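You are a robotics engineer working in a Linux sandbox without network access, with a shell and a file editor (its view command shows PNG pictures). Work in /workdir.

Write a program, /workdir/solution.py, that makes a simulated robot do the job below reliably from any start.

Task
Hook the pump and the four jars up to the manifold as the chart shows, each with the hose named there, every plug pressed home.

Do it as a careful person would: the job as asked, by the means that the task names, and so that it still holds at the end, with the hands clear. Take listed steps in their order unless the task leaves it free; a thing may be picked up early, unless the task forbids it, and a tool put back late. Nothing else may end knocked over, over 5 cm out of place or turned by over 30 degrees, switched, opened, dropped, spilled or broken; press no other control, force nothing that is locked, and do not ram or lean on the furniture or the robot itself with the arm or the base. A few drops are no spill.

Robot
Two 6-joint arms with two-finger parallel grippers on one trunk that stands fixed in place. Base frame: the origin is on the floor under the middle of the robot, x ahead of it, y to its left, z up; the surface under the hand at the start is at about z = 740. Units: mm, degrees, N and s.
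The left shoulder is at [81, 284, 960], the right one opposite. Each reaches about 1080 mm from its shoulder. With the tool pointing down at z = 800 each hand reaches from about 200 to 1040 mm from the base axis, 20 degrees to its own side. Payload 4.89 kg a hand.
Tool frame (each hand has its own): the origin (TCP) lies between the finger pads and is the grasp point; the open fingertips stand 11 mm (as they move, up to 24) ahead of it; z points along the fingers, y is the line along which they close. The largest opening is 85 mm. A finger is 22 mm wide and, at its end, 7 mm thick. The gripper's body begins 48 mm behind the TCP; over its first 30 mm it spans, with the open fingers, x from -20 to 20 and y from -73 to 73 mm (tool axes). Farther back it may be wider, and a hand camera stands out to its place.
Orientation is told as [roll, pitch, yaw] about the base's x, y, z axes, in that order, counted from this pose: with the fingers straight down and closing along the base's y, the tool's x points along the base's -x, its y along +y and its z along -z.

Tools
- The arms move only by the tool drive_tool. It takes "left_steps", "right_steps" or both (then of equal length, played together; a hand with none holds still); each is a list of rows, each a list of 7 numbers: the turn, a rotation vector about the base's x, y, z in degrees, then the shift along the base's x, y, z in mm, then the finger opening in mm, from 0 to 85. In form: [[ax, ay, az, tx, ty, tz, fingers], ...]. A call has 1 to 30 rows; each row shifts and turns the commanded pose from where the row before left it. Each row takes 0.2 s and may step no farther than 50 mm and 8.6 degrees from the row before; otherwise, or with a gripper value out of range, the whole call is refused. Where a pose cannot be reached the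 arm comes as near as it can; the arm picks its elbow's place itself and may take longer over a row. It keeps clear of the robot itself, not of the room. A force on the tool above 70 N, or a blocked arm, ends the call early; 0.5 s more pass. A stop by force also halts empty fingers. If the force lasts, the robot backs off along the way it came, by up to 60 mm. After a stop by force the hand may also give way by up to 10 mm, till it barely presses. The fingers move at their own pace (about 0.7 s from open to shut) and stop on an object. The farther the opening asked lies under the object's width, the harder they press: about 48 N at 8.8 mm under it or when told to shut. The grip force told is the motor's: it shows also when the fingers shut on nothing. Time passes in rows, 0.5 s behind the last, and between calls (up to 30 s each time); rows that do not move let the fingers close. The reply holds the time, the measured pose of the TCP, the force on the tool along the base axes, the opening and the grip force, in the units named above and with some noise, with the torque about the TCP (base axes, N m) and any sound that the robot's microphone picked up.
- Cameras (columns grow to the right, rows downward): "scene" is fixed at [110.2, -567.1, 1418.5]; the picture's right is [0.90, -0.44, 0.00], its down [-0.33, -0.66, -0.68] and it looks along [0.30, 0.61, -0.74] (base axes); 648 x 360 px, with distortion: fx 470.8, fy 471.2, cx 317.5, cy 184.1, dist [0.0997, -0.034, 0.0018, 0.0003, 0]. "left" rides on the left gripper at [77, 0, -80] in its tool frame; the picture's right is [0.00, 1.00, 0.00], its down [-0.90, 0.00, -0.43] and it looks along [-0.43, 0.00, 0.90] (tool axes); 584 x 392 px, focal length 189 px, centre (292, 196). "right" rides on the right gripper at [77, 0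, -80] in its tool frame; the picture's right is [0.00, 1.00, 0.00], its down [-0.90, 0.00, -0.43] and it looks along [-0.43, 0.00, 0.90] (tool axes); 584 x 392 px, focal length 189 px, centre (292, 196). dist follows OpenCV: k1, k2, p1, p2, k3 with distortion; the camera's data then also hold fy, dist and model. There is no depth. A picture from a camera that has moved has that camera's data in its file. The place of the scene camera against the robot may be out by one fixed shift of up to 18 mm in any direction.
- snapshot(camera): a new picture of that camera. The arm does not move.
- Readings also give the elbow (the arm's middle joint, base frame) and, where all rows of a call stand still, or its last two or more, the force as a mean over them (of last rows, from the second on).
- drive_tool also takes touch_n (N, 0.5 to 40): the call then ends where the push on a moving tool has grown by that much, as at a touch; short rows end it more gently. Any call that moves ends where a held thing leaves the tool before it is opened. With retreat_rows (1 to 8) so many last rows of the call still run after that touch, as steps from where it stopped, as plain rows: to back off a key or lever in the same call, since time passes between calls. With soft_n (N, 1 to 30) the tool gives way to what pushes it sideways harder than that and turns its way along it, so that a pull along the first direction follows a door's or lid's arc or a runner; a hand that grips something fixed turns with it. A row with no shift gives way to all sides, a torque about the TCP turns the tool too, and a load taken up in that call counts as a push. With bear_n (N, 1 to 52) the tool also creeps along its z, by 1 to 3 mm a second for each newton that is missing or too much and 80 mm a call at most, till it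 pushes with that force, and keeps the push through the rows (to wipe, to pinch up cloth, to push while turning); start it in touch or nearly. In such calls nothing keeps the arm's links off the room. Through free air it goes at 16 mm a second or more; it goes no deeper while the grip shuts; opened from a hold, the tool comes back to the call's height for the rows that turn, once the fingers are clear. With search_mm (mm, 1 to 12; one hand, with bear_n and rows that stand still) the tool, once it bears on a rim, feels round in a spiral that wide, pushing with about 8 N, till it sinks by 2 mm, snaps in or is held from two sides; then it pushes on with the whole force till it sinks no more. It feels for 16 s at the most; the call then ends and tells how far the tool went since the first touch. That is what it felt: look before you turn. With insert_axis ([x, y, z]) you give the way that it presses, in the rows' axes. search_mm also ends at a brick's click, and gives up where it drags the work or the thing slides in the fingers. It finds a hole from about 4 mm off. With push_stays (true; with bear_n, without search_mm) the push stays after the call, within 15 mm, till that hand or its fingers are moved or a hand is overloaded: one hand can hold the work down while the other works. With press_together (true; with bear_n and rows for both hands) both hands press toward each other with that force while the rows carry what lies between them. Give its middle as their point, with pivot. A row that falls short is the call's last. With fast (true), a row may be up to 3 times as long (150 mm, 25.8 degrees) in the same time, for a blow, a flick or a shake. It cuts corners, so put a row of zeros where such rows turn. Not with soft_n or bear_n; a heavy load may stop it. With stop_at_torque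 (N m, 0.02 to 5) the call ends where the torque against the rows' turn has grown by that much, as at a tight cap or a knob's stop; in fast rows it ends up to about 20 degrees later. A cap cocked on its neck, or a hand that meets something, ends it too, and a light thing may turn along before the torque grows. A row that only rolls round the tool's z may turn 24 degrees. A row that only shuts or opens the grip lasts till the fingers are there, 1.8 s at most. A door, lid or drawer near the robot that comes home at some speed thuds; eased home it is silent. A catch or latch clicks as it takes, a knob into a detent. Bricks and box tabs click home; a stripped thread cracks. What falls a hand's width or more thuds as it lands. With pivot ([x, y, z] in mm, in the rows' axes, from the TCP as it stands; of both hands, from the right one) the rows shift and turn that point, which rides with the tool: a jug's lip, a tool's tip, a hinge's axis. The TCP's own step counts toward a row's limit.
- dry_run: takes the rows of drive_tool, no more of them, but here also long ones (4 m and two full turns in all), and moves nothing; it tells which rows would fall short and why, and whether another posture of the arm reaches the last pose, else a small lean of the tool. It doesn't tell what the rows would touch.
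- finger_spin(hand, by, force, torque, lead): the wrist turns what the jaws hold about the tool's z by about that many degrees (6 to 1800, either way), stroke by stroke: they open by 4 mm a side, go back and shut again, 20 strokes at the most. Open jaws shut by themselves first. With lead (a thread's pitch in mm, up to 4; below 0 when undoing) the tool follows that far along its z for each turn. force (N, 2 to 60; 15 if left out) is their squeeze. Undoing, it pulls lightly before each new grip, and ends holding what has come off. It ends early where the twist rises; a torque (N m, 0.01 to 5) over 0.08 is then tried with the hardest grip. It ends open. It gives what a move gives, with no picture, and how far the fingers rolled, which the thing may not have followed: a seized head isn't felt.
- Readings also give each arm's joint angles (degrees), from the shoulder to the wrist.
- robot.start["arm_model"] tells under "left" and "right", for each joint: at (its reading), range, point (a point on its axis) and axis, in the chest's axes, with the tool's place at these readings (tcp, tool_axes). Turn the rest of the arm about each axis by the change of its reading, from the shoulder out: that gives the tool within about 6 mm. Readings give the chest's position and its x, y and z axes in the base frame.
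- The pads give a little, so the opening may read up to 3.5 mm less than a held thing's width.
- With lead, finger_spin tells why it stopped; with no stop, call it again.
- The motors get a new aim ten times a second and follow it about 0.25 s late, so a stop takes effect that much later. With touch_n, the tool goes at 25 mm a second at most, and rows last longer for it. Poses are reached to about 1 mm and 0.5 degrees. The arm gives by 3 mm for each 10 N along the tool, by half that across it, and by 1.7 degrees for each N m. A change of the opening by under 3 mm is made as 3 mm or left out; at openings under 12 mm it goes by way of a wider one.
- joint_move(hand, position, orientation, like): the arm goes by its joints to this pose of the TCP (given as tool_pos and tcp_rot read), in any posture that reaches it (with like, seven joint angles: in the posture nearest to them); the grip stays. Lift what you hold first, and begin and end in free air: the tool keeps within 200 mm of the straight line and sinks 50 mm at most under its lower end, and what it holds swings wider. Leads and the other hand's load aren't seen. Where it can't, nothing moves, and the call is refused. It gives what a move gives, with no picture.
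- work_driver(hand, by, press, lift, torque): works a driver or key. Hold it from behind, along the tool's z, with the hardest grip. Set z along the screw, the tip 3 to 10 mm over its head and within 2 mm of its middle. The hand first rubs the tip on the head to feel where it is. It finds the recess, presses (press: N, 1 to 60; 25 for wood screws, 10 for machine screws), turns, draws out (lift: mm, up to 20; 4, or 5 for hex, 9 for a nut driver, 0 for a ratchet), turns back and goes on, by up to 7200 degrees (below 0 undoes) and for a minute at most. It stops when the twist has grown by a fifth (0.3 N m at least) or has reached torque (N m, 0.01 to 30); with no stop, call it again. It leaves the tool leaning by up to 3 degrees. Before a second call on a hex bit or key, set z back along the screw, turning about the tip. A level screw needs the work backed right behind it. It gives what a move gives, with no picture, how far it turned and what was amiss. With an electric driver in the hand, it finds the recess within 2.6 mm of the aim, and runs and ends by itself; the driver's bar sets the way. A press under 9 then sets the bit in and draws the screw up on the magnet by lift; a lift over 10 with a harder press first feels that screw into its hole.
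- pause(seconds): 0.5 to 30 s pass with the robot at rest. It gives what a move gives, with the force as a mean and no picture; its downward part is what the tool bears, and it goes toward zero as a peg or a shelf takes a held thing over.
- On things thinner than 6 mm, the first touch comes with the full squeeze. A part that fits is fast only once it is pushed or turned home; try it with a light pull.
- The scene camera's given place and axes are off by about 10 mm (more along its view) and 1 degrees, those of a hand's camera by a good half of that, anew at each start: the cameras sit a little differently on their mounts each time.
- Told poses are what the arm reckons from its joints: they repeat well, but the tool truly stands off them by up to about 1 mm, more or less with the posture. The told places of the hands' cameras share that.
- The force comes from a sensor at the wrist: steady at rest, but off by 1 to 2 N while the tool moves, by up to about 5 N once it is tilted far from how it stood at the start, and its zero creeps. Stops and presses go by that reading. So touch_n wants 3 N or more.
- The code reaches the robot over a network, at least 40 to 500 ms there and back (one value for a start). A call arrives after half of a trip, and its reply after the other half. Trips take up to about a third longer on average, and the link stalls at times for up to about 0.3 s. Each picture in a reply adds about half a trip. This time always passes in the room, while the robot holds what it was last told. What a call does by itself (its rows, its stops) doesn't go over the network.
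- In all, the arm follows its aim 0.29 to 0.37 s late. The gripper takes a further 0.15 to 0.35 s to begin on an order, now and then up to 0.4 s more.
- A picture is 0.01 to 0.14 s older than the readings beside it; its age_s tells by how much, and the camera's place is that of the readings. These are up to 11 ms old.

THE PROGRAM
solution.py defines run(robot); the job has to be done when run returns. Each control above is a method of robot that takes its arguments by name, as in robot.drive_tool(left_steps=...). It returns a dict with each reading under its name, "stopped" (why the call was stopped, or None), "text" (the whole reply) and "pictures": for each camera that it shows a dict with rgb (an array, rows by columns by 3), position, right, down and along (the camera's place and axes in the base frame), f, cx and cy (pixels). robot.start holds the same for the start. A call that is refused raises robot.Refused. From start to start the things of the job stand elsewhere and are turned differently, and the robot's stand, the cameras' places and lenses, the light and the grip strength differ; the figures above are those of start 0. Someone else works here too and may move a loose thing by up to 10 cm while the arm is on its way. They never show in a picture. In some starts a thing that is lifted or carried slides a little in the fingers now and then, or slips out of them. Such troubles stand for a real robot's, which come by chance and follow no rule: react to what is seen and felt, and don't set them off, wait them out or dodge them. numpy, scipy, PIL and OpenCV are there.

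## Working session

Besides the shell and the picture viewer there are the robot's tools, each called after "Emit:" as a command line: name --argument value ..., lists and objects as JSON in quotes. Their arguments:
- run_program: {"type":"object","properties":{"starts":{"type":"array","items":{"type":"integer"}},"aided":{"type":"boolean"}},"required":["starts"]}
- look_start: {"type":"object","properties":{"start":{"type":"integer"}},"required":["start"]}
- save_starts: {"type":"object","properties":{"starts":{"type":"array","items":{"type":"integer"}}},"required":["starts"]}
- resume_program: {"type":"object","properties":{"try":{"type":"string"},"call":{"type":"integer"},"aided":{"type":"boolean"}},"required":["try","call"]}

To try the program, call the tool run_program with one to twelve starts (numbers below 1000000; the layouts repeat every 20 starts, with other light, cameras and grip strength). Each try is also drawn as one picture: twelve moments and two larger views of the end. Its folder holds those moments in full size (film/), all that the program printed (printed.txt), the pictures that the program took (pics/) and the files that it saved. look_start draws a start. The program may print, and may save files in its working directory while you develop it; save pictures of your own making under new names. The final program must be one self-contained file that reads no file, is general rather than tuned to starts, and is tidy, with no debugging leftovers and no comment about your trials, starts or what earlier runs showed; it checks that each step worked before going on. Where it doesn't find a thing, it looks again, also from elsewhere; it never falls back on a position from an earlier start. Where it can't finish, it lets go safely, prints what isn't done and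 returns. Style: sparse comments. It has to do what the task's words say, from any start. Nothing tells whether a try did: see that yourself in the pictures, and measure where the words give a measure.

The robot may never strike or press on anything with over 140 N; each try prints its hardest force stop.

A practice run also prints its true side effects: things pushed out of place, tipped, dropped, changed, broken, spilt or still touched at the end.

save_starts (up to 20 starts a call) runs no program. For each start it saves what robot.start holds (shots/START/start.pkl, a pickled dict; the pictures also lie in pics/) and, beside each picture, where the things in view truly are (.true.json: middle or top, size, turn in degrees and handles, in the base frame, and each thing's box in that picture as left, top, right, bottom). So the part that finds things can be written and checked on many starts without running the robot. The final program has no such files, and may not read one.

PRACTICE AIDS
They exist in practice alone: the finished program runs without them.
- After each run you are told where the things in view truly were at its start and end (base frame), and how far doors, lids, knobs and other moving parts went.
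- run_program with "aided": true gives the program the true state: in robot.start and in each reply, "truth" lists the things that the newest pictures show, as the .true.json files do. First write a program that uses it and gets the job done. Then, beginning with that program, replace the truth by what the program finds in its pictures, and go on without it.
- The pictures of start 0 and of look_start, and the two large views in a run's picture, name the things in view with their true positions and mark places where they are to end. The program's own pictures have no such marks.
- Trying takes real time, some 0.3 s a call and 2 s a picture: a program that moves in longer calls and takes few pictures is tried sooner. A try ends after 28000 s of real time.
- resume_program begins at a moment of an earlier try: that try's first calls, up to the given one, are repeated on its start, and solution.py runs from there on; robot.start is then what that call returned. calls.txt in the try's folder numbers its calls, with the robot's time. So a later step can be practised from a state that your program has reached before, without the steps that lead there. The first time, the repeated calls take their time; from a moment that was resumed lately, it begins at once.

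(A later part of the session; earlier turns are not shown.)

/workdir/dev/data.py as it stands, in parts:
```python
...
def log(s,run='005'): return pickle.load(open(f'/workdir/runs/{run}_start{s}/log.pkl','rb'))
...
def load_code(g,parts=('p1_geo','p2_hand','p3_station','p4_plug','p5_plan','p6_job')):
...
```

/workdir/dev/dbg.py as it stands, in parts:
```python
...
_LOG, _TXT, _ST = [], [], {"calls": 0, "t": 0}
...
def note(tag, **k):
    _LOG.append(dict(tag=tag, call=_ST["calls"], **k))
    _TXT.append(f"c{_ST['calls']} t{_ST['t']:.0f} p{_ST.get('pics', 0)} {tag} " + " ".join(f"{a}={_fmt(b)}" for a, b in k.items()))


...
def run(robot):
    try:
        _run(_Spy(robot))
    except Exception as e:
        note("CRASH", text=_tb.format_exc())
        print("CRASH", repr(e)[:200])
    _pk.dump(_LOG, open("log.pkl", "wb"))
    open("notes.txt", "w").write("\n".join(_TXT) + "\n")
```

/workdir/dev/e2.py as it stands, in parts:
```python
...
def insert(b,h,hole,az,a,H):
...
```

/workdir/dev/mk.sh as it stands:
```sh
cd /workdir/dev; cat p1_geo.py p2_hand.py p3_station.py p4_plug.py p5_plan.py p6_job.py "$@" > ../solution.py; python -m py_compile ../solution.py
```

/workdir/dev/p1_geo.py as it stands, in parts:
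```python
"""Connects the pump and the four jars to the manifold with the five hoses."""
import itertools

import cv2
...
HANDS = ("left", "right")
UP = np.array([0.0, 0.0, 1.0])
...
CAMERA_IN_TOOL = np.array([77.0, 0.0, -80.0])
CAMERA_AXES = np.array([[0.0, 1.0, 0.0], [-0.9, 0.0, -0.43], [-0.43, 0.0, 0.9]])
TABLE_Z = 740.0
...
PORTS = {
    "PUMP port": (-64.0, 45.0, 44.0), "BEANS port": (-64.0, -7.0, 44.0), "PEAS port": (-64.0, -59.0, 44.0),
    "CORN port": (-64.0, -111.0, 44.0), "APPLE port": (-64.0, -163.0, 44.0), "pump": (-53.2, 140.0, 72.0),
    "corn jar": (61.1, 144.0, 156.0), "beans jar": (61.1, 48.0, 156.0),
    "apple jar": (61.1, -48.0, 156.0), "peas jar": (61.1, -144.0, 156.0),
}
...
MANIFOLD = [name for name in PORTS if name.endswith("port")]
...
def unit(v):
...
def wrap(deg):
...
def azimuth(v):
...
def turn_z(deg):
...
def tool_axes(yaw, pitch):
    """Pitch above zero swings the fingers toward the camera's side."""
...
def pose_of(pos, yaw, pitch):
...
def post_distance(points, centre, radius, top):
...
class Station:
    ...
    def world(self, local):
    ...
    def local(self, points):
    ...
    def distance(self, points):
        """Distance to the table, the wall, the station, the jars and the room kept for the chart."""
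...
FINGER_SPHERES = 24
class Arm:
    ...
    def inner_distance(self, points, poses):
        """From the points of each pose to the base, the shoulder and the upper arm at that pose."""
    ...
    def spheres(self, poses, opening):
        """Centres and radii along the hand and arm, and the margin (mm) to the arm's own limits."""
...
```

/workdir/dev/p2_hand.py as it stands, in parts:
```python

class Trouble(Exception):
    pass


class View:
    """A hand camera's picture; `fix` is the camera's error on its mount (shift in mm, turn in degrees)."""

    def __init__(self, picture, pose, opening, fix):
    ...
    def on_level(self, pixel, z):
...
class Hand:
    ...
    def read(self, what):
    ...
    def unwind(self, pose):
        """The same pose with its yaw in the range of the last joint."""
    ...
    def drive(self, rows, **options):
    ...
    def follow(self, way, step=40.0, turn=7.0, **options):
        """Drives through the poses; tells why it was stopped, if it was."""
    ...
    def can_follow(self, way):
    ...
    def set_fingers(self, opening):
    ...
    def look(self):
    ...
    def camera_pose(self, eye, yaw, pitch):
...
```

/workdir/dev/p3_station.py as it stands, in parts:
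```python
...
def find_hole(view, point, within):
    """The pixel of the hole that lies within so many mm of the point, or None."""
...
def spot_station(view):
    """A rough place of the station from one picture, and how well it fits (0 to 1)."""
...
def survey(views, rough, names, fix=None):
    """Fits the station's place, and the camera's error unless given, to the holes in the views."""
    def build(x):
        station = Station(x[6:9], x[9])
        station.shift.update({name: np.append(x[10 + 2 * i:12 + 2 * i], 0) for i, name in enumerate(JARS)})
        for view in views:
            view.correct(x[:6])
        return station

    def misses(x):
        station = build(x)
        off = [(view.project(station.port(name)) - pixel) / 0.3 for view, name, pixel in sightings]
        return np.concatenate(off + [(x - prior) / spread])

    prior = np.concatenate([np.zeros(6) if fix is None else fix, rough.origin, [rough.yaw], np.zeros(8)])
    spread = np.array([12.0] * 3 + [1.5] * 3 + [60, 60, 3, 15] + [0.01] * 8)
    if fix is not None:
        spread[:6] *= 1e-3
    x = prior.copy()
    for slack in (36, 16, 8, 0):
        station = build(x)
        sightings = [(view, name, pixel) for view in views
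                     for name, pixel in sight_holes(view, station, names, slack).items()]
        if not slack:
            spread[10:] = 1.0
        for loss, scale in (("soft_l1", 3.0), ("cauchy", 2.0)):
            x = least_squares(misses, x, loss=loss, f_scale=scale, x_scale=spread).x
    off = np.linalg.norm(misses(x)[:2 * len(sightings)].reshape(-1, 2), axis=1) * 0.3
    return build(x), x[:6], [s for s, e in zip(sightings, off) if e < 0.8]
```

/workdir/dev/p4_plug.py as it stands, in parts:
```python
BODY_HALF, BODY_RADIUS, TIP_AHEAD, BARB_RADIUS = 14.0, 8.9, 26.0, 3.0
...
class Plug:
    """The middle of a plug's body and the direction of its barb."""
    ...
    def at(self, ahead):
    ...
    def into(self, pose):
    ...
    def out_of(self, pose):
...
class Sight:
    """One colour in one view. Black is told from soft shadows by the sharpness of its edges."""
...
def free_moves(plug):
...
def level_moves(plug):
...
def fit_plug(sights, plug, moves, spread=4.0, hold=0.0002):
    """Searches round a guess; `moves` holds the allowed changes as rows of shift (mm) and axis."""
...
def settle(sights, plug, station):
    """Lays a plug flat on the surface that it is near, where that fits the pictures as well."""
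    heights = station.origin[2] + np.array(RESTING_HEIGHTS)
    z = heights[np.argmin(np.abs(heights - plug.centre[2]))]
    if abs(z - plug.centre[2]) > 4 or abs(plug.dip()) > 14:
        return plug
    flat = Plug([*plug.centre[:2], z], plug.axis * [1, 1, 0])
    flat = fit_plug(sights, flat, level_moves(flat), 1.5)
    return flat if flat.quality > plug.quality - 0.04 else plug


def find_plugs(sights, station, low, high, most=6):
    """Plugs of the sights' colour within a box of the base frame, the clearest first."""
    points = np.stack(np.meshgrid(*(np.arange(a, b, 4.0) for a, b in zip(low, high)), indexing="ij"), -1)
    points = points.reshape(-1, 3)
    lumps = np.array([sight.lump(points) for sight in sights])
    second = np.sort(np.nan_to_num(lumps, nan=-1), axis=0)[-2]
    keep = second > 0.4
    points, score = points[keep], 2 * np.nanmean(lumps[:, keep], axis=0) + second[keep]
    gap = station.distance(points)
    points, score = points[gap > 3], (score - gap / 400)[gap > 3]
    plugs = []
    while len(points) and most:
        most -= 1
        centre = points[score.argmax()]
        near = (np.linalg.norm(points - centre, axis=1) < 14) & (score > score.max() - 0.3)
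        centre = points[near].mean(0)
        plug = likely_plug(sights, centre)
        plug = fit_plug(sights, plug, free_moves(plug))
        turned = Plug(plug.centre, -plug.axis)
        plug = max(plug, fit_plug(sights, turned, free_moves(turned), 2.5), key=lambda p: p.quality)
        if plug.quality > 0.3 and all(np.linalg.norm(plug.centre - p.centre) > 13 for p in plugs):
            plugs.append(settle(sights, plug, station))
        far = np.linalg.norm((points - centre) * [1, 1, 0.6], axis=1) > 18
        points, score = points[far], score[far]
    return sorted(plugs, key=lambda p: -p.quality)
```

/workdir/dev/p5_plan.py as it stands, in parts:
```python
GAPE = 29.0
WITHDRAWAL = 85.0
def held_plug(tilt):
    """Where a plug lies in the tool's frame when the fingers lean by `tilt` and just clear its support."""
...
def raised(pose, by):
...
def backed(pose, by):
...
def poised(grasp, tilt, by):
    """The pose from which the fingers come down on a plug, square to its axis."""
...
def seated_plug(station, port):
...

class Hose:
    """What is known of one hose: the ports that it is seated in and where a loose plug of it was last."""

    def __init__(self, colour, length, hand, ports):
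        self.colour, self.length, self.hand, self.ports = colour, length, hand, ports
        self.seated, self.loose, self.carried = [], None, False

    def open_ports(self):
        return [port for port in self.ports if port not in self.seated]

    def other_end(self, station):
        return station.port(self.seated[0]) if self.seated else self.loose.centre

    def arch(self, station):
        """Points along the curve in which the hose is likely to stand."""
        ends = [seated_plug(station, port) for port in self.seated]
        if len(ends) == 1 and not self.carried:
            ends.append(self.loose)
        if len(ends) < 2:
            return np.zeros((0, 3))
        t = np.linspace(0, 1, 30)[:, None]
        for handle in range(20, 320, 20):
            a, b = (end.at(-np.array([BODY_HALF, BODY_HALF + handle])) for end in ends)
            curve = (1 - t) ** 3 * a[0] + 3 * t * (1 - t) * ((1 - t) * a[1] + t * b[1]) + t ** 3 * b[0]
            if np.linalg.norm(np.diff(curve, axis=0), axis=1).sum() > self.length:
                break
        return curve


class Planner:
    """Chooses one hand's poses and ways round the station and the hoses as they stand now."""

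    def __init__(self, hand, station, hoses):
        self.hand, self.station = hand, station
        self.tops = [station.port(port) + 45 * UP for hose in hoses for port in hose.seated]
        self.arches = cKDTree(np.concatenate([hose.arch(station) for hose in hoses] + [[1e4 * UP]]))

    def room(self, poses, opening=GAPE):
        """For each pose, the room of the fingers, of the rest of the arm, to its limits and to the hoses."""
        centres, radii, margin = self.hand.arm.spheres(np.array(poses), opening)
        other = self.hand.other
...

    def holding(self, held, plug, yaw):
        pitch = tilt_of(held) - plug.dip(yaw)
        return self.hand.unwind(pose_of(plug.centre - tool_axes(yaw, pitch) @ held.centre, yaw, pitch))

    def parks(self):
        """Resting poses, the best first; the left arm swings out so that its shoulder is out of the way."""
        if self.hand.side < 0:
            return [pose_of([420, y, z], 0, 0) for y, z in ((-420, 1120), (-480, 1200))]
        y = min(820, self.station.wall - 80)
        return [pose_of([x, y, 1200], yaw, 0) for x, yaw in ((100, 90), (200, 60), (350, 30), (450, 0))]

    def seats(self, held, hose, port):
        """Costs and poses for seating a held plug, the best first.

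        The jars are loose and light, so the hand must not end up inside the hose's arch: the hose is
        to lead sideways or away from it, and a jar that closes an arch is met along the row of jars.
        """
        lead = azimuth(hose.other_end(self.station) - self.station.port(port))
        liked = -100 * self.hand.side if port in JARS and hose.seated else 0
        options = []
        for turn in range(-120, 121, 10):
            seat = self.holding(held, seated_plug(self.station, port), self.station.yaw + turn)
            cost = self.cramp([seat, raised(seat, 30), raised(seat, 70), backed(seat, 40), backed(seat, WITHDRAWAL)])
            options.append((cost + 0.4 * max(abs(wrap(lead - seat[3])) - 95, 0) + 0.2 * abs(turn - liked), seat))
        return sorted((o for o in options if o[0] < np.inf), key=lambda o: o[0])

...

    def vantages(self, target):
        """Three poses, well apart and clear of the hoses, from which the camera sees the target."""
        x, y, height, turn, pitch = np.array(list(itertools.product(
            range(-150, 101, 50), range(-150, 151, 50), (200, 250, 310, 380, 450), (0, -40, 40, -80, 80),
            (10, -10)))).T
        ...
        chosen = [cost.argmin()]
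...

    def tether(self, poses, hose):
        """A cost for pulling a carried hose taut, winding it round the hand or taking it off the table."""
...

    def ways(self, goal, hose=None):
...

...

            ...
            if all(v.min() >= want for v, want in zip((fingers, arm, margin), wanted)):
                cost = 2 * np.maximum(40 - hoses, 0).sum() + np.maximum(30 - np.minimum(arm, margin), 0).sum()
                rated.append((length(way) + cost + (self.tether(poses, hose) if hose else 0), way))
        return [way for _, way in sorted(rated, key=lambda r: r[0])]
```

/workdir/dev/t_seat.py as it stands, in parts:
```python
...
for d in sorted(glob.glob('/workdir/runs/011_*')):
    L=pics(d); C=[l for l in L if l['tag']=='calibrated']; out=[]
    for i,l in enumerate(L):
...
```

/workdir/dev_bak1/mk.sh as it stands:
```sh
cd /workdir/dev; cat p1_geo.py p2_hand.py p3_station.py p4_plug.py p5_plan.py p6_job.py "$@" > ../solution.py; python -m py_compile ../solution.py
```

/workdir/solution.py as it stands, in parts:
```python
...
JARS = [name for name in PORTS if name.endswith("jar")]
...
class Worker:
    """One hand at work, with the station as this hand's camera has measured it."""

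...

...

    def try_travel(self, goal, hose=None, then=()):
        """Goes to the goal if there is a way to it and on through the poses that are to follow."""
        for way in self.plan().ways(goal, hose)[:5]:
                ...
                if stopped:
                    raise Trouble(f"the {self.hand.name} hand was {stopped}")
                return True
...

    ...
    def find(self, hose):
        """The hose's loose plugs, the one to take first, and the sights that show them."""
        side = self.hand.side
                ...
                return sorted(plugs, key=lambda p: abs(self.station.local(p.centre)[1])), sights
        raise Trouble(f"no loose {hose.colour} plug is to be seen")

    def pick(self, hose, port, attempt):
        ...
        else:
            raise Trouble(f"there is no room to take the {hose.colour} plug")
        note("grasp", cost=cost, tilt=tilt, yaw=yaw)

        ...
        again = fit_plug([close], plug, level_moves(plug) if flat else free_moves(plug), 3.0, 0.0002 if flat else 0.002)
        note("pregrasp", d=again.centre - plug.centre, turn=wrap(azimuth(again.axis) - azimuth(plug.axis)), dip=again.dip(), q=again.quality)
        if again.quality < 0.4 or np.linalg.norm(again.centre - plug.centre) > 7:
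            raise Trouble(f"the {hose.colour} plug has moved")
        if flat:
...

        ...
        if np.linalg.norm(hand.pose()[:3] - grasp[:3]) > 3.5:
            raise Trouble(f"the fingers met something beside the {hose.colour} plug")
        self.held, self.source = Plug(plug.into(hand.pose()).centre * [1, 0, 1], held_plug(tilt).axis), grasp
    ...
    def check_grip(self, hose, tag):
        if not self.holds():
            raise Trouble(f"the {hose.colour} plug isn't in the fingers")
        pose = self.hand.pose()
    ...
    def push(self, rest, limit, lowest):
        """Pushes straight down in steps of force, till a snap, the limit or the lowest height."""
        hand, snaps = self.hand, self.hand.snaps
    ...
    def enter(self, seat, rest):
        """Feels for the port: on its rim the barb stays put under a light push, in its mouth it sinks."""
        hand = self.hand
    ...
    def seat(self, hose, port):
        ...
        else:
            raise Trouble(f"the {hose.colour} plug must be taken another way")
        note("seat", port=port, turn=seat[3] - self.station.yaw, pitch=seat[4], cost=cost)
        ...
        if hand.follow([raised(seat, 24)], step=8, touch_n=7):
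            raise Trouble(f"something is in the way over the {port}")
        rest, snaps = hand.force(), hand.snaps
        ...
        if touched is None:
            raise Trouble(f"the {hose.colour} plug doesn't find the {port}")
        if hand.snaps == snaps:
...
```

```bash
cd /workdir/dev; python - <<'E'
p=open('p5_plan.py').read()
i,j=p.index('class Hose:'),p.index('    def holding(self')
p=p[:i]+'''class Hose:
    """What is known of one hose: the ports that it is seated in and where a loose plug of it was last."""

    def __init__(self, colour, length, side, ports):
        self.colour, self.length, self.side, self.ports = colour, length, side, ports
        self.seated, self.unsure, self.loose, self.carried = [], [], None, False

    def open_ports(self):
        return [port for port in self.ports if port not in self.seated]

    def other_end(self, station):
        return station.port(self.seated[0]) if self.seated else self.loose.centre

    def trailing_plug(self, station, centre):
        """How the loose plug is likely to lie at this place; close to the seated end it stands on its barb."""
        lead = self.other_end(station) - centre
        dip = 45 if np.linalg.norm(lead[:2]) < 210 else 8
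        return Plug(centre, tool_axes(azimuth(lead), -dip)[:, 0])

    def arch(self, station):
        """Points along the curves in which the hose is likely to stand."""
        ends = [seated_plug(station, port) for port in self.seated]
        if len(ends) == 1 and not self.carried:
            ends += [self.loose, self.trailing_plug(station, self.loose.centre)]
        t = np.linspace(0, 1, 30)[:, None]
        curves = [np.zeros((0, 3))]
        for end in ends[1:]:
            for handle in range(20, 320, 20):
                a, b = (plug.at(-np.array([BODY_HALF, BODY_HALF + handle])) for plug in (ends[0], end))
                curve = (1 - t) ** 3 * a[0] + 3 * t * (1 - t) * ((1 - t) * a[1] + t * b[1]) + t ** 3 * b[0]
                if np.linalg.norm(np.diff(curve, axis=0), axis=1).sum() > self.length:
                    break
            curves.append(curve)
        return np.concatenate(curves)


class Planner:
    """Chooses one hand's poses and ways round the station and the hoses as they stand now."""

    def __init__(self, hand, station, hoses):
        self.hand, self.station = hand, station
        self.tops = [station.port(port) + 45 * UP for hose in hoses for port in hose.seated]
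        self.arches, self.finished = (
            cKDTree(np.concatenate([hose.arch(station) for hose in some] + [[1e4 * UP]]))
            for some in (hoses, [hose for hose in hoses if not hose.open_ports()]))

    def room(self, poses, opening=GAPE, arches=None):
        """For each pose, the room of the fingers, of the rest of the arm, to its limits and to the hoses."""
        centres, radii, margin = self.hand.arm.spheres(np.array(poses), opening)
        other = self.hand.other
        apart = other.arm.inner_distance(centres[:, FINGER_SPHERES:], other.pose()[None]) - radii[FINGER_SPHERES:]
        margin = np.minimum(margin, apart.min(1) - 35)
        gap = np.minimum.reduce([self.station.distance(centres)]
                                + [post_distance(centres, top, 9.5, top[2]) for top in self.tops]) - radii
        hoses = (arches or self.arches).query(centres, distance_upper_bound=150)[0] - radii
        return gap[:, :FINGER_SPHERES].min(1), gap[:, FINGER_SPHERES:].min(1), margin, hoses.min(1)

    def cramp(self, poses):
        """A cost for working at these poses; infinite where there is no room."""
        fingers, arm, margin, hoses = (v.min() for v in self.room(poses, arches=self.finished))
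        if fingers < -2 or arm < 3 or margin < 0:
            return np.inf
        return max(20 - arm, 0) * 2 + max(40 - margin, 0) * 0.7 + max(40 - hoses, 0) * 0.8

    def airy(self, poses):
        """For each pose, whether the open hand can hover there without touching anything."""
        fingers, arm, margin, hoses = self.room(poses, 85)
        return (fingers > 38) & (arm > 25) & (margin > 15) & (hoses > 50)

'''+p[j:]
i,j=p.index('    def vantages(self'),p.index('    def tether(self')
p=p[:i]+'''    def vantages(self, target, nearest):
        """Three poses, well apart and clear of the hoses, from which the camera sees the target."""
        x, y, height, turn, pitch = np.array(list(itertools.product(
            range(-160, 121, 40), range(-160, 161, 40), nearest + np.array([0, 40, 90, 150, 220]),
            range(-120, 121, 40), (-15, 10, 35)))).T
        eyes = target + np.stack([x, y, height], -1)
        axes = tool_axes(self.station.yaw + turn, pitch)
        poses = np.column_stack([eyes - axes @ CAMERA_IN_TOOL, self.station.yaw + turn, pitch])
        aside, down, along = CAMERA_AXES @ np.einsum("nij,ni->jn", axes, target - eyes)
        keep = np.flatnonzero((np.abs(aside) < 0.45 * along) & (down < 0.05 * along) & (down > -0.55 * along))
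        keep = keep[self.airy(poses[keep])]
        poses, rays = poses[keep], unit(eyes[keep] - target)
        cost = np.linalg.norm(eyes[keep] - target, axis=1) + 0.3 * np.abs(turn[keep])
        chosen = []
        while len(chosen) < 3 and np.isfinite(cost).any():
            best = cost.argmin()
            chosen.append(self.hand.unwind(poses[best]))
            cost = cost + 0.2 * np.linalg.norm(poses[:, 3:] - poses[best, 3:], axis=1)
            cost[rays @ rays[best] > np.cos(np.radians(27))] = np.inf
        return chosen

'''+p[j:]
p=p.replace('''                cost = 2 * np.maximum(40 - hoses, 0).sum() + np.maximum(30 - np.minimum(arm, margin), 0).sum()
''','''                cost = (2 if hose else 8) * np.maximum(45 - hoses, 0).sum()
                cost += np.maximum(30 - np.minimum(arm, margin), 0).sum()
''')
open('p5_plan.py','w').write(p)

p=open('p3_station.py').read()
p=p.replace("        spread[:6] *= 1e-3\n","        spread[:6], spread[8:10] = 1e-3 * spread[:6], (1, 2)\n")
open('p3_station.py','w').write(p)
p=open('p4_plug.py').read()
p=p.replace("if plug.quality > 0.3 and all","if plug.quality > 0.27 and all")
p=p.replace('''    if abs(z - plug.centre[2]) > 4 or abs(plug.dip()) > 14:''','''    if abs(z - plug.centre[2]) > 4 or abs(plug.dip()) > 9:''')
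p=p.replace("plug.quality - 0.04 else","plug.quality - 0.08 else")
open('p4_plug.py','w').write(p)
E
cat > p6_job.py <<'E'


# The chart: each hose's colour and length, the side that it lies on, and its two ports in working order.
CHART = [
    ("black", 330, 1, ("pump", "PUMP port")),
    ("yellow", 470, 1, ("corn jar", "CORN port")),
    ("red", 470, -1, ("BEANS port", "beans jar")),
    ("blue", 470, -1, ("APPLE port", "apple jar")),
    ("green", 470, -1, ("PEAS port", "peas jar")),
]
SEARCH = [(-120, 340, 16), (-80, 180, 16), (40, 330, 16), (-120, 480, 16), (-70, -40, 40), (60, 0, 110)]
FINGER_EDGE = np.array([9.3, 0.0, 22.0])
GIVE = np.array([0.1, 0.1, 0.36])
TAPS = [(0, 0), (3, 0), (-3, 0), (6, 0), (-6, 0), (0, 3), (0, -3), (9, 0), (-9, 0)]


class Worker:
    """One hand at work, with the station as this hand's camera has measured it."""

    def __init__(self, hand, hoses):
        self.hand, self.hoses = hand, hoses
        self.station, self.calibrated, self.just_surveyed = None, False, False
        self.held, self.source = None, None

    def plan(self):
        return Planner(self.hand, self.station, self.hoses)

    def travel(self, goal, hose=None, then=()):
        """Goes to the goal if there is a way to it and on through the poses that are to follow."""
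        ways = [[goal]] if self.station is None else self.plan().ways(goal, hose)
        for way in ways[:5]:
            if self.hand.can_follow(way + list(then)):
                note("travel", way=way)
                stopped = self.hand.follow(way, *((18.0, 5.0) if hose else (35.0, 7.0)))
                if stopped:
                    raise Trouble(f"the {self.hand.name} hand was {stopped}")
                return True
        return False

    def park(self):
        parks = self.plan().parks()
        there = any(np.linalg.norm(self.hand.pose() - pose) < 10 for pose in parks)
        return there or any(self.travel(pose) for pose in parks)

    def look_from(self, poses):
        views = []
        for pose in poses:
            if self.travel(pose):
                if self.hand.opening < 85:
                    self.hand.set_fingers(85.0)
                views.append(self.hand.look())
        return views

    def spot(self):
        """Looks for the station from high above."""
        found = []
        for eye in ([330, 180, 1200], [400, 40, 1220], [420, 280, 1220], [520, 150, 1250]):
            views = self.look_from([self.hand.camera_pose(np.array(eye, float), 0, -12)])
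            found += [spot_station(view) for view in views]
            if found and found[-1][1] > 0.6:
                break
        if not found or max(score for _, score in found) < 0.35:
            raise Trouble("the station isn't to be seen")
        note("spot", scores=[score for _, score in found])
        self.station = max(found, key=lambda f: f[1])[0]

    def measure(self):
        """Surveys the open ports from several sides, and tells whether they are near where they were thought."""
        hand, rough, side = self.hand, self.station, self.hand.side
        names = [port for hose in self.hoses for port in hose.open_ports()]
        views = []
        for lift in (0, 60, 130):
            poses = np.array([hand.camera_pose(rough.world(eye) + lift * UP, rough.yaw + yaw, pitch)
                              for eye, yaw, pitch in (
                ((-60, side * 110, 320), -side * 60, -10), ((0, side * 60, 330), -side * 90, 15),
                ((-70, 0, 340), 0, -5), ((-170, 0, 300), 0, -28), ((-60, -side * 110, 320), side * 60, -10))])
            views += self.look_from(poses[self.plan().airy(poses)])
            if len(views) < 3:
                continue
            station, fix, sightings = survey(views, rough, names, hand.fix if self.calibrated else None)
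            note("calibrated", n=len(sightings), views=len(views), origin=station.origin, yaw=station.yaw, fix=fix)
            if len(sightings) >= max(2 * len(names), 3):
                self.station, hand.fix = station, fix
                self.calibrated = self.just_surveyed = True
                return True
        return False

    def locate(self):
        if self.station is None or not self.measure():
            self.spot()
            if not self.measure():
                raise Trouble("the station's ports aren't to be seen")

    def scan(self, hose, place, nearest, within):
        """The hose's loose plugs round a place, the clearest first, and the sights that show them."""
        sights = [Sight(view, hose.colour) for view in self.look_from(self.plan().vantages(place, nearest))]
        if len(sights) < 2:
            return [], sights
        plugs = find_plugs(sights, self.station, place - [within, within, 40], place + [within, within, 100])
        note("found", colour=hose.colour, near=nearest, plugs=[(self.station.local(p.centre), azimuth(-p.axis), p.dip(), p.quality) for p in plugs[:3]])
        seats = [seated_plug(self.station, port).centre for port in hose.seated]
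        return [p for p in plugs if all(np.linalg.norm(p.centre - seat) > 20 for seat in seats)], sights

    def find(self, hose):
        """The hose's loose plugs, the one to take first, and the sights that show them."""
        places = [self.station.world([x, hose.side * y, z]) for x, y, z in SEARCH]
        if hose.loose is not None:
            places.insert(0, np.append(hose.loose.centre[:2], TABLE_Z + 16))
        for i, place in enumerate(places):
            plugs, sights = self.scan(hose, place, 270 if i else 190, 170)
            if plugs and (plugs[0].quality < 0.7 or hose.colour == "black"):
                guesses, expected = plugs[:2], hose.loose
                for guess in guesses:
                    hose.loose = guess
                    plugs, sights = self.scan(hose, guess.centre, 125, 70)
                    if plugs and plugs[0].quality > 0.42:
                        break
                hose.loose = expected
            plugs = [plug for plug in plugs if plug.quality > max(0.42, 0.7 * plugs[0].quality)]
            if plugs:
                plugs = plugs[:len(hose.open_ports())]
                return sorted(plugs, key=lambda p: abs(self.station.local(p.centre)[1])), sights
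        raise Trouble(f"no loose {hose.colour} plug is to be seen")

    def pick(self, hose, port, attempt):
        hand = self.hand
        plugs, sights = self.find(hose)
        plug, hose.loose = plugs[0], plugs[-1]
        plan = self.plan()
        grasps = plan.grasps(plug, hose, port)
        hand.set_fingers(GAPE if attempt % 2 == 0 else 24.0)
        for cost, tilt, yaw in grasps[attempt:12] + grasps[:attempt]:
            grasp = plan.holding(held_plug(tilt), plug, yaw)
            if self.travel(poised(grasp, tilt, 45), then=[grasp, raised(grasp, 45)]):
                break
        else:
            raise Trouble(f"there is no room to take the {hose.colour} plug")
        note("grasp", cost=cost, tilt=tilt, yaw=yaw)

        close = Sight(hand.look(), hose.colour)
        flat = abs(plug.dip()) < 0.1
        again = fit_plug([close], plug, level_moves(plug) if flat else free_moves(plug), 3.0, 0.0002 if flat else 0.002)
        note("pregrasp", d=again.centre - plug.centre, turn=wrap(azimuth(again.axis) - azimuth(plug.axis)), dip=again.dip(), q=again.quality)
        if again.quality < 0.4 or np.linalg.norm(again.centre - plug.centre) > 7:
            raise Trouble(f"the {hose.colour} plug has moved")
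        if flat:
            plug, yaw = again, yaw + wrap(azimuth(again.axis) - azimuth(plug.axis))
        else:
            plug = fit_plug([close, close] + sights, plug, free_moves(plug), 2.0)

        grasp = plan.holding(held_plug(tilt), plug, yaw)
        hand.follow([poised(grasp, tilt, 24), grasp], step=8, touch_n=5)
        note("down", miss=hand.pose() - grasp, plug=(plug.at(6), plug.dip()))
        if np.linalg.norm(hand.pose()[:3] - grasp[:3]) > 3.5:
            raise Trouble(f"the fingers met something beside the {hose.colour} plug")
        self.held, self.source = Plug(plug.into(hand.pose()).centre * [1, 0, 1], held_plug(tilt).axis), grasp
        hand.set_fingers(0.0)
        hose.carried = True
        self.check_grip(hose)
        hand.follow([raised(grasp, 45)], step=12)
        self.check_grip(hose)

    def holds(self):
        return self.held is not None and 13.5 < self.hand.read("opening") < 21.5

    def check_grip(self, hose):
        if not self.holds():
            raise Trouble(f"the {hose.colour} plug isn't in the fingers")

    def port_shift(self, port):
        """How far the port's hole lies from where it was surveyed."""
        view, place = self.hand.look(), self.station.port(port)
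        pixel = find_hole(view, place, 8)
        if pixel is None and not self.just_surveyed:
            raise Misplaced(f"the {port} isn't where it was")
        shift = np.zeros(3) if pixel is None else view.on_level(pixel, place[2]) - place
        note("hole", off=None if pixel is None else shift[:2], opening=self.hand.read("opening"))
        return shift * (np.linalg.norm(shift) > 3)

    def push(self, rest, limit, lowest):
        """Pushes straight down in steps of force, till a snap, the limit or the lowest height."""
        hand, snaps = self.hand, self.hand.snaps
        for _ in range(12):
            force = hand.force() - rest
            if force[2] > limit or hand.pose()[2] < lowest or (hand.snaps > snaps and force[2] > 20):
                break
            more = np.clip(min(limit + 6, 61) - force[2], 4, 12)
            if hand.drive([[0, 0, 0, *GIVE * (force * [1, 1, 0] - more * UP), hand.opening]]):
                break
            note("press", off=hand.pose()[:3] - [0, 0, lowest], f=hand.force() - rest, heard=hand.reply.get("heard"))

    def ease(self, rest):
        self.hand.drive([[0, 0, 0, *GIVE * (self.hand.force() - rest - 2 * UP), self.hand.opening]])

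    def enter(self, seat, rest):
        """Feels for the port: on its rim the barb stays put under a light push, in its mouth it sinks."""
        hand = self.hand
        for ahead, aside in TAPS:
            aim = pose_of(seat[:3] + turn_z(seat[3]) @ [ahead, aside, 0], *seat[3:])
            here = hand.pose()
            level = max(here[2], seat[2] + 12) + (5 if ahead or aside else 0)
            hand.follow([raised(here, level - here[2]), raised(aim, level - aim[2])], step=12)
            if not hand.follow([raised(aim, -8)], step=2, touch_n=5):
                raise Misplaced("the barb meets nothing where the port was")
            touched, snaps = hand.pose()[2], hand.snaps
            note("touch", tap=(ahead, aside), off=hand.pose() - seat, f=hand.force() - rest)
            self.push(rest, 13, touched - 12)
            if not self.holds():
                break
            if hand.snaps > snaps or touched - hand.pose()[2] > 1.9:
                return touched
            self.ease(rest)
        return None

    def shoulder_pose(self, port, yaw, pitch):
        top = self.station.port(port) + 2 * BODY_HALF * UP
        return pose_of(top - tool_axes(yaw, pitch) @ FINGER_EDGE, yaw, pitch)

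    def press_home(self, port):
        """Presses with the fingertips on either side of the hose till a snap; tells if a plug stands there."""
        hand, snaps = self.hand, self.hand.snaps
        middle = self.shoulder_pose(port, *hand.pose()[3:])
        for ahead, limit in ((0, 52), (1.5, 56), (-1.5, 56)):
            home = pose_of(middle[:3] + turn_z(middle[3]) @ [ahead, 0, 0], *middle[3:])
            hand.follow([raised(home, 15)], step=12)
            hand.set_fingers(10.0)
            rest = hand.force()
            stands = hand.follow([raised(home, -4)], step=2, touch_n=6)
            note("shoulder", off=hand.pose() - home, stands=bool(stands))
            if stands:
                self.push(rest, limit, home[2] - 5)
                self.ease(rest)
            hand.follow([raised(home, 8)])
            hand.set_fingers(GAPE)
            if hand.snaps > snaps or not stands:
                break
        return bool(stands) or hand.snaps > snaps

    def withdraw(self):
        """Backs away from a standing plug, by another way if a hose is felt."""
        start = self.hand.pose()
        for way in ([backed(start, WITHDRAWAL)], [backed(start, 30), raised(backed(start, 30), 110)],
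                    [raised(start, 130)]):
            if not self.hand.follow(way, step=10, touch_n=4):
                return
            note("snag", at=self.hand.pose() - start)
            self.hand.follow(way[-2::-1] + [start], step=10)

    def seat(self, hose, port):
        hand = self.hand
        for cost, seat in self.plan().seats(self.held, hose, port)[:8]:
            if self.travel(raised(seat, 62), hose, then=[seat, backed(seat, WITHDRAWAL)]):
                break
        else:
            self.source = self.plan().clearing(self.held, hose, self.source)
            raise Trouble(f"the {hose.colour} plug must be taken another way")
        note("seat", port=port, turn=seat[3] - self.station.yaw, pitch=seat[4], cost=cost)
        self.check_grip(hose)
        shift = self.port_shift(port)
        self.station.shift[port] += shift @ turn_z(self.station.yaw)
        seat[:3] += shift
        if hand.follow([raised(seat, 24)], step=8, touch_n=7):
            raise Trouble(f"something is in the way over the {port}")
        rest, snaps = hand.force(), hand.snaps
        touched = self.enter(seat, rest)
        if touched is None:
            raise Misplaced(f"the {hose.colour} plug doesn't find the {port}")
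        if hand.snaps == snaps:
            self.push(rest, 29, touched - 12)
        self.ease(rest)
        hand.set_fingers(GAPE)
        self.held, hose.carried, self.just_surveyed = None, False, False
        stands = hand.snaps > snaps or self.press_home(port)
        self.withdraw()
        note("seated", port=port, stands=stands, snapped=hand.snaps > snaps, pic=hand.look() is None)
        if not stands:
            hose.loose = seated_plug(self.station, port) if hose.seated else hose.loose
            raise Trouble(f"the {hose.colour} plug fell out of the {port}")
        hose.seated.append(port)
        hose.loose = hose.trailing_plug(self.station, hose.loose.centre)
        if hand.snaps == snaps:
            hose.unsure.append(port)

    def press_again(self, hose, port):
        """Comes back to a plug that stands in its port but hasn't snapped."""
        hand, snaps = self.hand, self.hand.snaps
        hand.set_fingers(GAPE)
        for _, seat in self.plan().seats(held_plug(55), hose, port)[:8]:
            over = raised(self.shoulder_pose(port, *seat[3:]), 15)
            if self.travel(backed(over, WITHDRAWAL), then=[over]):
                if not hand.follow([over], step=8, touch_n=4):
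                    self.press_home(port)
                self.withdraw()
                break
        note("again", port=port, snapped=hand.snaps > snaps)
        if hand.snaps > snaps:
            hose.unsure.remove(port)

    def let_go(self, hose):
        """Lays a held plug down again, and lifts the open hand."""
        hand = self.hand
        if self.holds():
            hand.follow([raised(hand.pose(), 35)], step=8, touch_n=8)
            with contextlib.suppress(Trouble):
                self.travel(raised(self.source, 45), hose)
            hand.follow([raised(hand.pose(), self.source[2] - hand.pose()[2])], step=8, touch_n=5)
        if self.held is not None and hose.seated:
            hose.loose = hose.trailing_plug(self.station, self.held.out_of(hand.pose()).centre)
        self.held, hose.carried = None, False
        if hand.opening < 85:
            hand.set_fingers(GAPE)
            hand.follow([poised(hand.pose(), 50, 45) if hand.pose()[4] > 0 else raised(hand.pose(), 45)],
                        step=10, touch_n=5)

    def hook_up(self, hose):
        failures = 0
        while hose.open_ports() and failures < 4:
            port = hose.open_ports()[0]
            try:
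                self.pick(hose, port, failures)
                self.seat(hose, port)
                if port in hose.unsure:
                    self.press_again(hose, port)
                failures = 0
            except Trouble as trouble:
                note("TROUBLE", text=str(trouble))
                failures += 1
                self.let_go(hose)
                if isinstance(trouble, Misplaced):
                    self.locate()

    def inspect(self):
        """Marks as open each port whose bare hole still shows from two sides."""
        station = self.station
        views = self.look_from(self.hand.camera_pose(station.world(eye), station.yaw + yaw, -8)
                               for eye, yaw in (((-130, -150, 460), 30), ((-170, 0, 460), 0)))
        for hose in self.hoses:
            for port in list(hose.seated):
                if sum(find_hole(view, station.port(port), 3) is not None for view in views) == 2:
                    note("TROUBLE", text=f"bare {port}")
                    hose.seated.remove(port)
                    hose.loose = seated_plug(station, port)


def work(left, right, hoses):
    left.travel(pose_of([380, 660, 1120], 0, 0))
    right.spot()
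    for worker, other in ((right, left), (left, right)):
        other.station = worker.station
        other.park()
        worker.locate()
    busy = left
    for spare in (False, False, True):
        for hose in hoses:
            if hose.open_ports():
                worker = left if (hose.side > 0) != spare else right
                if worker is not busy:
                    busy.park()
                    if np.linalg.norm(worker.station.origin - busy.station.origin) > 6:
                        worker.station = copy.deepcopy(busy.station)
                        worker.locate()
                    busy = worker
                worker.hook_up(hose)
        busy.inspect()
        if not any(hose.open_ports() for hose in hoses):
            break


def run(robot):
    hoses = [Hose(*line) for line in CHART]
    left, right = (Worker(Hand(robot, name), hoses) for name in HANDS)
    left.hand.other, right.hand.other = right.hand, left.hand
    try:
        work(left, right, hoses)
    except (Trouble, robot.Refused) as trouble:
        print(f"Stopped: {trouble}")
    for worker in (right, left):
        with contextlib.suppress(Trouble, robot.Refused):
            for hose in hoses:
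                if hose.carried and worker.held is not None:
                    worker.let_go(hose)
            if worker.station is not None:
                worker.park()
    undone = [f"the {hose.colour} hose isn't in the {port}" for hose in hoses for port in hose.open_ports()]
    undone += [f"the {hose.colour} plug didn't snap in the {port}" for hose in hoses for port in hose.unsure]
    print("Not done: " + "; ".join(undone) if undone else "All ten plugs have snapped home.")
E
python - <<'E'
p=open('/workdir/dev/p5_plan.py').read()
p=p.replace('''    def vantages(self, target''','''    def clearing(self, held, hose, otherwise):
        """The pose that lays a held plug flat on the free table beside the station, if there is room."""
        for x, y in ((-120, 330), (-60, 380), (-140, 280)):
            centre = self.station.world([x, hose.side * y, 16])
            yaw = azimuth(hose.other_end(self.station) - centre) if hose.seated else self.station.yaw
            pose = self.holding(held, Plug(centre, -turn_z(yaw)[:, 0]), yaw)
            if self.cramp([pose, raised(pose, 45)]) < np.inf and np.linalg.norm(pose - otherwise) > 30:
                return pose
        return otherwise

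    def vantages(self, target''')
open('/workdir/dev/p5_plan.py','w').write(p)
p=open('/workdir/dev/p2_hand.py').read()
p=p.replace('''class Trouble(Exception):
    pass
''','''class Trouble(Exception):
    """A step didn't work."""


class Misplaced(Trouble):
    """A port isn't where it was measured."""
''')
open('/workdir/dev/p2_hand.py','w').write(p)
p=open('/workdir/dev/p1_geo.py').read()
p=p.replace("import itertools\n","import contextlib\nimport copy\nimport itertools\n")
open('/workdir/dev/p1_geo.py','w').write(p)
E
cat > t_plan.py <<'E'
from data import *
import time
load_code(globals())
FIX=pickle.load(open('/tmp/fix.pkl','rb'))
class R: pass
for s in S:
    r=R(); r.start=pickle.load(open(f'/workdir/shots/{s}/start.pkl','rb')); hoses=[Hose(*l) for l in CHART]; out=[]; t=time.time()
    L=log(s)
    for hose in hoses:
        h=Hand(r,'left' if hose.side>0 else 'right'); fix,o,yaw=FIX[s,h.name]; st=Station(o,yaw)
        h.other=Hand(r,'left' if h.side<0 else 'right'); h.other.other=h
        po=Planner(h.other,st,[]); pk=po.parks()[0]; h.other.pose=lambda:pk
        T=np.unique([t['centre'] for l in L for t in l['truth'] if t['name']==hose.colour+' hose plug'],axis=0)
        T=sorted(T,key=lambda c:abs(st.local(c)[1])); ax=unit(np.cross(T[0]-T[1],UP)); ax*=-np.sign(ax[0])
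        hose.loose=Plug(T[1],ax)
        for i,port in enumerate(hose.ports):
            p=hose.trailing_plug(st,T[1]+[0,0,5]) if i else Plug(T[0],ax)
            if i: hose.loose=p
            pl=Planner(h,st,hoses); g=pl.grasps(p,hose,port)
            se=pl.seats(held_plug(g[0][1]),hose,port)
            out.append(f"{g[0][1]}/{se[0][1][3]-yaw:.0f}/{g[0][0]:.0f}" if se else 'NONE')
            if s in (9,7) and hose.colour in('black','green','yellow'):
                for near in (190,125):
                    t1=time.time(); V=pl.vantages(p.centre,near); print('  ',hose.colour,i,near,[(round(np.linalg.norm(v[:3]+tool_axes(*v[3:])@CAMERA_IN_TOOL-p.centre)),round(v[3]),round(v[4])) for v in V],round(time.time()-t1,1))
            hose.seated.append(port)
    print(s,o[:2].round(),' '.join(out),round(time.time()-t,1))
E
python t_plan.py
```

```text
0 [439. 173.] 50/50/11 NONE 50/80/17 50/-0/4 45/-0/19 50/120/9 45/-0/22 50/120/12 50/-0/28 35/100/15 3.4
1 [485. 219.] 50/50/24 55/30/15 50/80/17 50/0/4 45/0/19 50/120/9 45/-0/20 50/120/12 40/-0/31 35/100/16 3.4
2 [443. 325.] 50/80/39 50/70/20 50/80/17 40/30/16 45/20/30 50/120/9 45/0/15 50/120/12 45/-0/39 30/100/17 3.4
3 [477. 223.] 30/50/35 60/40/30 50/80/17 50/0/4 45/-0/16 50/120/9 45/-0/18 50/120/12 50/-0/23 25/100/20 3.4
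4 [442. 175.] 55/50/36 65/30/60 50/80/18 50/0/3 45/0/18 50/120/9 45/0/19 50/120/12 40/-0/30 35/100/16 3.4
5 [451. 224.] 50/60/24 55/40/35 50/80/17 50/-0/4 45/0/17 50/120/9 45/-0/18 50/120/12 40/-0/29 30/100/17 3.5
6 [443. 274.] 50/80/45 50/60/40 50/80/17 45/20/11 50/10/17 50/120/9 45/-0/16 50/120/12 50/0/24 30/100/17 3.5
   black 0 190 [(194, 0, -15), (210, 0, 35), (247, 0, 10)] 0.1
   black 0 125 [(131, 80, -15), (170, 0, 10), (154, 120, -15)] 0.1
   black 1 190 [(198, 0, -15), (198, 40, 10), (221, 0, 35)] 0.1
   black 1 125 [(165, 40, 10), (188, 0, 35), (188, 80, 35)] 0.1
   yellow 0 190 [(190, 0, 10), (221, 0, -15), (221, 0, 35)] 0.1
   yellow 0 125 [(131, -80, -15), (170, 0, 10), (183, 0, 35)] 0.1
   yellow 1 190 [(194, 0, -15), (210, 0, 35), (225, 0, 35)] 0.1
   yellow 1 125 [(131, 80, -15), (170, 0, 10), (154, 120, -15)] 0.1
   green 0 190 [(194, 0, 10), (210, 0, 35), (239, 0, -15)] 0.2
   green 0 125 [(137, 0, -15), (137, -40, -15), (170, -40, 10)] 0.1
   green 1 190 [(190, 0, 10), (221, 0, -15), (221, 0, -15)] 0.2
   green 1 125 [(137, 0, -15), (137, -40, -15), (137, -80, -15)] 0.1
7 [493. 125.] 25/30/55 65/10/12 50/80/17 50/-0/3 45/0/18 50/120/9 45/0/19 50/120/12 40/0/32 30/100/17 4.8
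   black 0 190 [(194, 0, -15), (210, 0, 35), (239, 0, -15)] 0.1
   black 0 125 [(137, 0, -15), (137, 80, -15), (174, 0, 35)] 0.1
   black 1 190 [(198, 0, -15), (198, 40, 10), (221, 0, 35)] 0.1
   black 1 125 [(131, 40, -15), (170, 40, 10), (183, 40, 35)] 0.1
   yellow 0 190 [(190, 0, 10), (221, 0, -15), (221, 0, -15)] 0.1
   yellow 0 125 [(131, 0, -15), (154, -40, -15), (137, -80, -15)] 0.1
   yellow 1 190 [(190, 0, 10), (221, 0, -15), (221, 0, -15)] 0.1
   yellow 1 125 [(131, 40, -15), (137, 80, -15), (174, 40, 35)] 0.1
   green 0 190 [(194, 0, 10), (225, 0, -15), (228, 0, 35)] 0.2
   green 0 125 [(137, 0, -15), (131, -80, -15), (154, -40, -15)] 0.1
   green 1 190 [(190, 0, 10), (221, 0, -15), (228, 0, -15)] 0.2
   green 1 125 [(137, 0, -15), (137, -40, -15), (137, -80, -15)] 0.1
9 [430. 323.] 50/80/56 50/70/33 50/80/17 40/30/16 50/20/30 50/120/9 45/-0/17 50/120/12 45/-0/50 30/100/17 4.8
13 [594. 274.] 50/40/10 50/30/11 50/80/18 50/0/4 50/10/19 45/110/20 45/-0/19 50/120/12 45/-0/27 35/100/14 3.4
14 [443. 225.] 50/70/41 NONE 50/80/17 55/-0/5 45/0/17 50/120/9 45/0/18 50/120/12 50/-0/27 35/100/14 3.4
19 [592. 175.] 50/20/6 50/10/7 50/80/18 50/-0/4 45/-0/16 50/120/9 45/-0/17 50/120/12 45/0/29 30/100/20 3.4
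```

```bash
cd /workdir/dev; sed -i 's/max(40 - hoses, 0) \* 0.8/max(30 - hoses, 0) * 0.8/' p5_plan.py; cat > t_b2.py <<'E'
from data import *
load_code(globals())
FIX=pickle.load(open('/tmp/fix.pkl','rb'))
class R: pass
for s in (0,14,9,6):
    r=R(); r.start=pickle.load(open(f'/workdir/shots/{s}/start.pkl','rb')); hoses=[Hose(*l) for l in CHART]; hose=hoses[0]
    h=Hand(r,'left'); fix,o,yaw=FIX[s,h.name]; st=Station(o,yaw); h.other=Hand(r,'right'); h.other.pose=lambda:pose_of([420,-420,1120],0,0)
    hose.seated=['pump']
    for xy in ((-145,285),(-135,265),(-110,245)):
        out=[]
        for az in (-30,-50,-70,-100):
            p=Plug(st.world([*xy,27]),tool_axes(az,-45)[:,0]); hose.loose=p; pl=Planner(h,st,hoses); g=pl.grasps(p,hose,'PUMP port')
            gr=pl.holding(held_plug(50),p,az); rm=[int(v.min()) for v in pl.room([gr,raised(gr,30),raised(gr,60),poised(gr,50,45)])[:3]]
            out.append((f"{g[0][1]}/{g[0][0]:.0f}" if g else '-')+str(rm).replace(' ',''))
        print(s,xy,' '.join(out))
E
python t_b2.py
```

```text
0 (-145, 285) 65/37[25,55,-39] -[25,55,-45] 5/573[25,55,-53] 25/91[25,55,-65]
0 (-135, 265) 65/29[25,55,-28] 65/41[25,55,-34] 0/575[25,55,-42] 25/85[25,55,-54]
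0 (-110, 245) 65/21[25,26,-8] 65/22[25,35,-8] 65/37[25,45,-15] 30/49[25,35,-27]
14 (-145, 285) 65/26[25,55,-6] 65/41[25,55,-13] 30/65[25,55,-21] 35/43[25,55,-33]
14 (-135, 265) 65/21[25,54,-4] 65/35[25,55,-9] 65/62[25,55,-16] 30/41[25,55,-28]
14 (-110, 245) 60/19[25,25,11] 65/19[25,33,11] 65/34[25,43,4] 30/32[25,37,-7]
9 (-145, 285) 60/24[25,55,23] 50/35[25,55,16] 50/41[25,55,8] 50/64[25,55,0]
9 (-135, 265) 60/25[25,54,21] 50/36[25,55,13] 50/43[25,55,6] 45/60[25,55,-3]
9 (-110, 245) 55/20[25,25,30] 60/26[25,33,25] 50/34[25,43,18] 50/43[25,37,8]
6 (-145, 285) 65/24[25,55,8] 65/39[25,55,0] 30/38[25,55,-6] 40/48[25,55,-17]
6 (-135, 265) 65/22[25,54,8] 65/36[25,55,2] 30/42[25,55,-5] 40/43[25,55,-16]
6 (-110, 245) 55/20[25,25,21] 65/23[25,33,18] 50/37[25,43,11] 40/35[25,37,0]
```

```bash
cd /workdir/dev; cat > t_b3.py <<'E'
from data import *
load_code(globals())
FIX=pickle.load(open('/tmp/fix.pkl','rb'))
class R: pass
def seats(self, held, hose, port):
        lead = azimuth(hose.other_end(self.station) - self.station.port(port))
        liked = -100 * self.hand.side if port not in MANIFOLD and hose.seated else 0
        options = []
        for turn in range(-120, 121, 10):
            seat = self.holding(held, seated_plug(self.station, port), self.station.yaw + turn)
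            cost = self.cramp([seat, raised(seat, 30), raised(seat, 70), backed(seat, 40), backed(seat, WITHDRAWAL)])
            options.append((cost + 0.4 * max(abs(wrap(lead - seat[3])) - 95, 0) + 0.2 * abs(turn - liked), seat))
        return sorted((o for o in options if o[0] < np.inf), key=lambda o: o[0])
Planner.seats=seats
for s in (0,14,9,6,7,13):
    r=R(); r.start=pickle.load(open(f'/workdir/shots/{s}/start.pkl','rb')); hoses=[Hose(*l) for l in CHART]; hose=hoses[0]
    h=Hand(r,'left'); fix,o,yaw=FIX[s,h.name]; st=Station(o,yaw); h.other=Hand(r,'right'); h.other.pose=lambda:pose_of([420,-420,1120],0,0)
    hose.loose=Plug(st.world([-125,288,16]),[-1,0,0]); pl=Planner(h,st,hoses); a=pl.seats(held_plug(50),hose,'PUMP port')[0]
    hose.seated=['PUMP port']; pl=Planner(h,st,hoses); b=[pl.seats(held_plug(t),hose,'pump')[0] for t in (30,50)]
    print(s,'first',a[1][3].round(),round(a[0]),'second',[(x[1][3].round(),round(x[0])) for x in b])
    for xy in ((-135,290),(-125,265),(-105,250)):
        out=[]
        for az,dip in ((-30,0),(-50,0),(-70,0),(-50,20),(-70,20)):
            p=Plug(st.world([*xy,16+dip*.2]),tool_axes(az,-dip)[:,0]); hose.loose=p; pl=Planner(h,st,hoses); g=pl.grasps(p,hose,'pump')
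            out.append((f"{g[0][1]}/{g[0][0]:.0f}" if g else '-'))
        print('   ',xy,' '.join(out))
E
python t_b3.py | sed 's/np.float64//g'
```

```text
0 first 34.0 6 second [((-86.0), 17), ((-86.0), 2)]
    (-135, 290) 40/16 40/19 40/46 55/6 55/29
    (-125, 265) 30/48 30/38 35/61 50/6 50/23
    (-105, 250) 25/105 30/64 30/61 40/17 45/17
14 first 40.0 10 second [((-70.0), 20), ((-90.0), 4)]
    (-135, 290) 40/18 40/19 35/47 55/6 55/26
    (-125, 265) 30/54 30/38 30/64 50/7 50/23
    (-105, 250) 10/544 25/75 30/62 40/22 45/18
9 first 70.0 14 second [((-60.0), 26), ((-60.0), 8)]
    (-135, 290) 40/25 40/26 35/59 55/10 55/36
    (-125, 265) 30/60 30/44 30/80 50/12 50/36
    (-105, 250) 5/538 25/80 30/79 40/29 45/33
6 first 60.0 12 second [((-70.0), 23), ((-80.0), 5)]
    (-135, 290) 40/21 40/22 35/52 55/8 55/31
    (-125, 265) 30/57 30/40 30/72 50/9 50/29
    (-105, 250) 10/542 25/77 30/69 40/25 45/24
7 first 10.0 2 second [((-80.0), 4), ((-90.0), 2)]
    (-135, 290) 40/11 40/12 35/16 50/6 50/7
    (-125, 265) 30/38 30/21 25/33 50/6 50/7
    (-105, 250) 0/533 25/58 25/46 40/15 45/10
13 first 30.0 6 second [((-70.0), 6), ((-90.0), 2)]
    (-135, 290) 40/11 40/12 35/18 50/6 50/7
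    (-125, 265) 25/38 30/23 25/32 50/6 50/7
    (-105, 250) 0/533 25/57 25/45 40/15 45/10
```

```bash
cd /workdir/dev; python - <<'E'
p=open('p5_plan.py').read()
p=p.replace("if port in JARS and hose.seated else 0","if port not in MANIFOLD and hose.seated else 0")
open('p5_plan.py','w').write(p)
p=open('p6_job.py').read()
p=p.replace('("pump", "PUMP port")','("PUMP port", "pump")')
open('p6_job.py','w').write(p)
p=open('dbg.py').read()
p=p.replace('''    _pk.dump(_LOG''','''    print("troubles", [t[:70] for t in _TXT if "TROUBLE" in t or " snag " in t or " again " in t][:5])
    _pk.dump(_LOG''')
p=p.replace('''    _TXT.append(f"c{''','''    if tag == "TROUBLE" and sum("TROUBLE" in t for t in _TXT) >= 5:
        raise RuntimeError("too many troubles")
    _TXT.append(f"c{''')
open('dbg.py','w').write(p)
E
sh mk.sh dbg.py; python t_plan.py | grep -v "^  "; python -m pyflakes ../solution.py 2>/dev/null | head
```

```text
0 [439. 173.] 50/30/7 50/-90/22 50/70/16 50/-0/4 45/-0/11 50/110/7 45/-0/14 50/120/12 50/-0/20 35/100/14 3.5
1 [485. 219.] 50/30/20 45/-90/10 50/70/16 50/0/4 45/0/11 50/110/7 45/-0/12 50/120/12 40/-0/22 35/100/14 3.6
2 [443. 325.] 50/70/37 45/-60/35 50/70/16 45/30/15 45/20/23 50/110/7 45/0/8 50/120/12 45/-0/31 35/100/15 3.8
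3 [477. 223.] 30/30/31 50/-90/7 50/70/16 50/0/4 45/-0/8 50/110/7 45/-0/10 50/120/12 50/-0/15 30/100/17 3.6
4 [442. 175.] 55/30/32 45/-90/23 50/70/16 50/0/3 45/0/10 50/110/7 45/0/11 50/120/12 40/-0/21 35/100/14 3.3
5 [451. 224.] 50/40/20 50/-90/26 50/70/16 50/-0/4 45/0/9 50/110/7 45/-0/10 50/120/12 40/-0/21 35/100/14 3.2
6 [443. 274.] 50/60/41 45/-70/41 50/70/16 50/20/9 50/10/9 50/110/7 45/-0/8 50/120/12 50/0/16 35/100/14 3.6
7 [493. 125.] 55/20/59 45/-90/10 50/70/16 50/-0/3 45/0/10 50/110/7 45/0/11 50/120/12 40/0/21 35/100/14 5.3
9 [430. 323.] 50/70/48 45/-60/57 50/70/16 40/30/16 50/20/23 50/110/7 45/-0/9 50/120/12 45/-0/35 30/100/17 5.3
13 [594. 274.] 50/30/8 45/-90/10 50/70/16 50/0/4 50/10/11 45/110/16 45/-0/11 50/120/12 45/-0/19 35/100/14 3.2
14 [443. 225.] 50/40/37 50/-90/33 50/70/16 55/-0/4 45/0/9 50/110/7 45/0/10 50/120/12 50/-0/19 40/100/11 3.2
19 [592. 175.] 50/10/4 45/-90/10 50/70/16 50/-0/4 45/-0/8 50/110/7 45/-0/9 50/120/12 45/0/16 30/100/17 3.2
```

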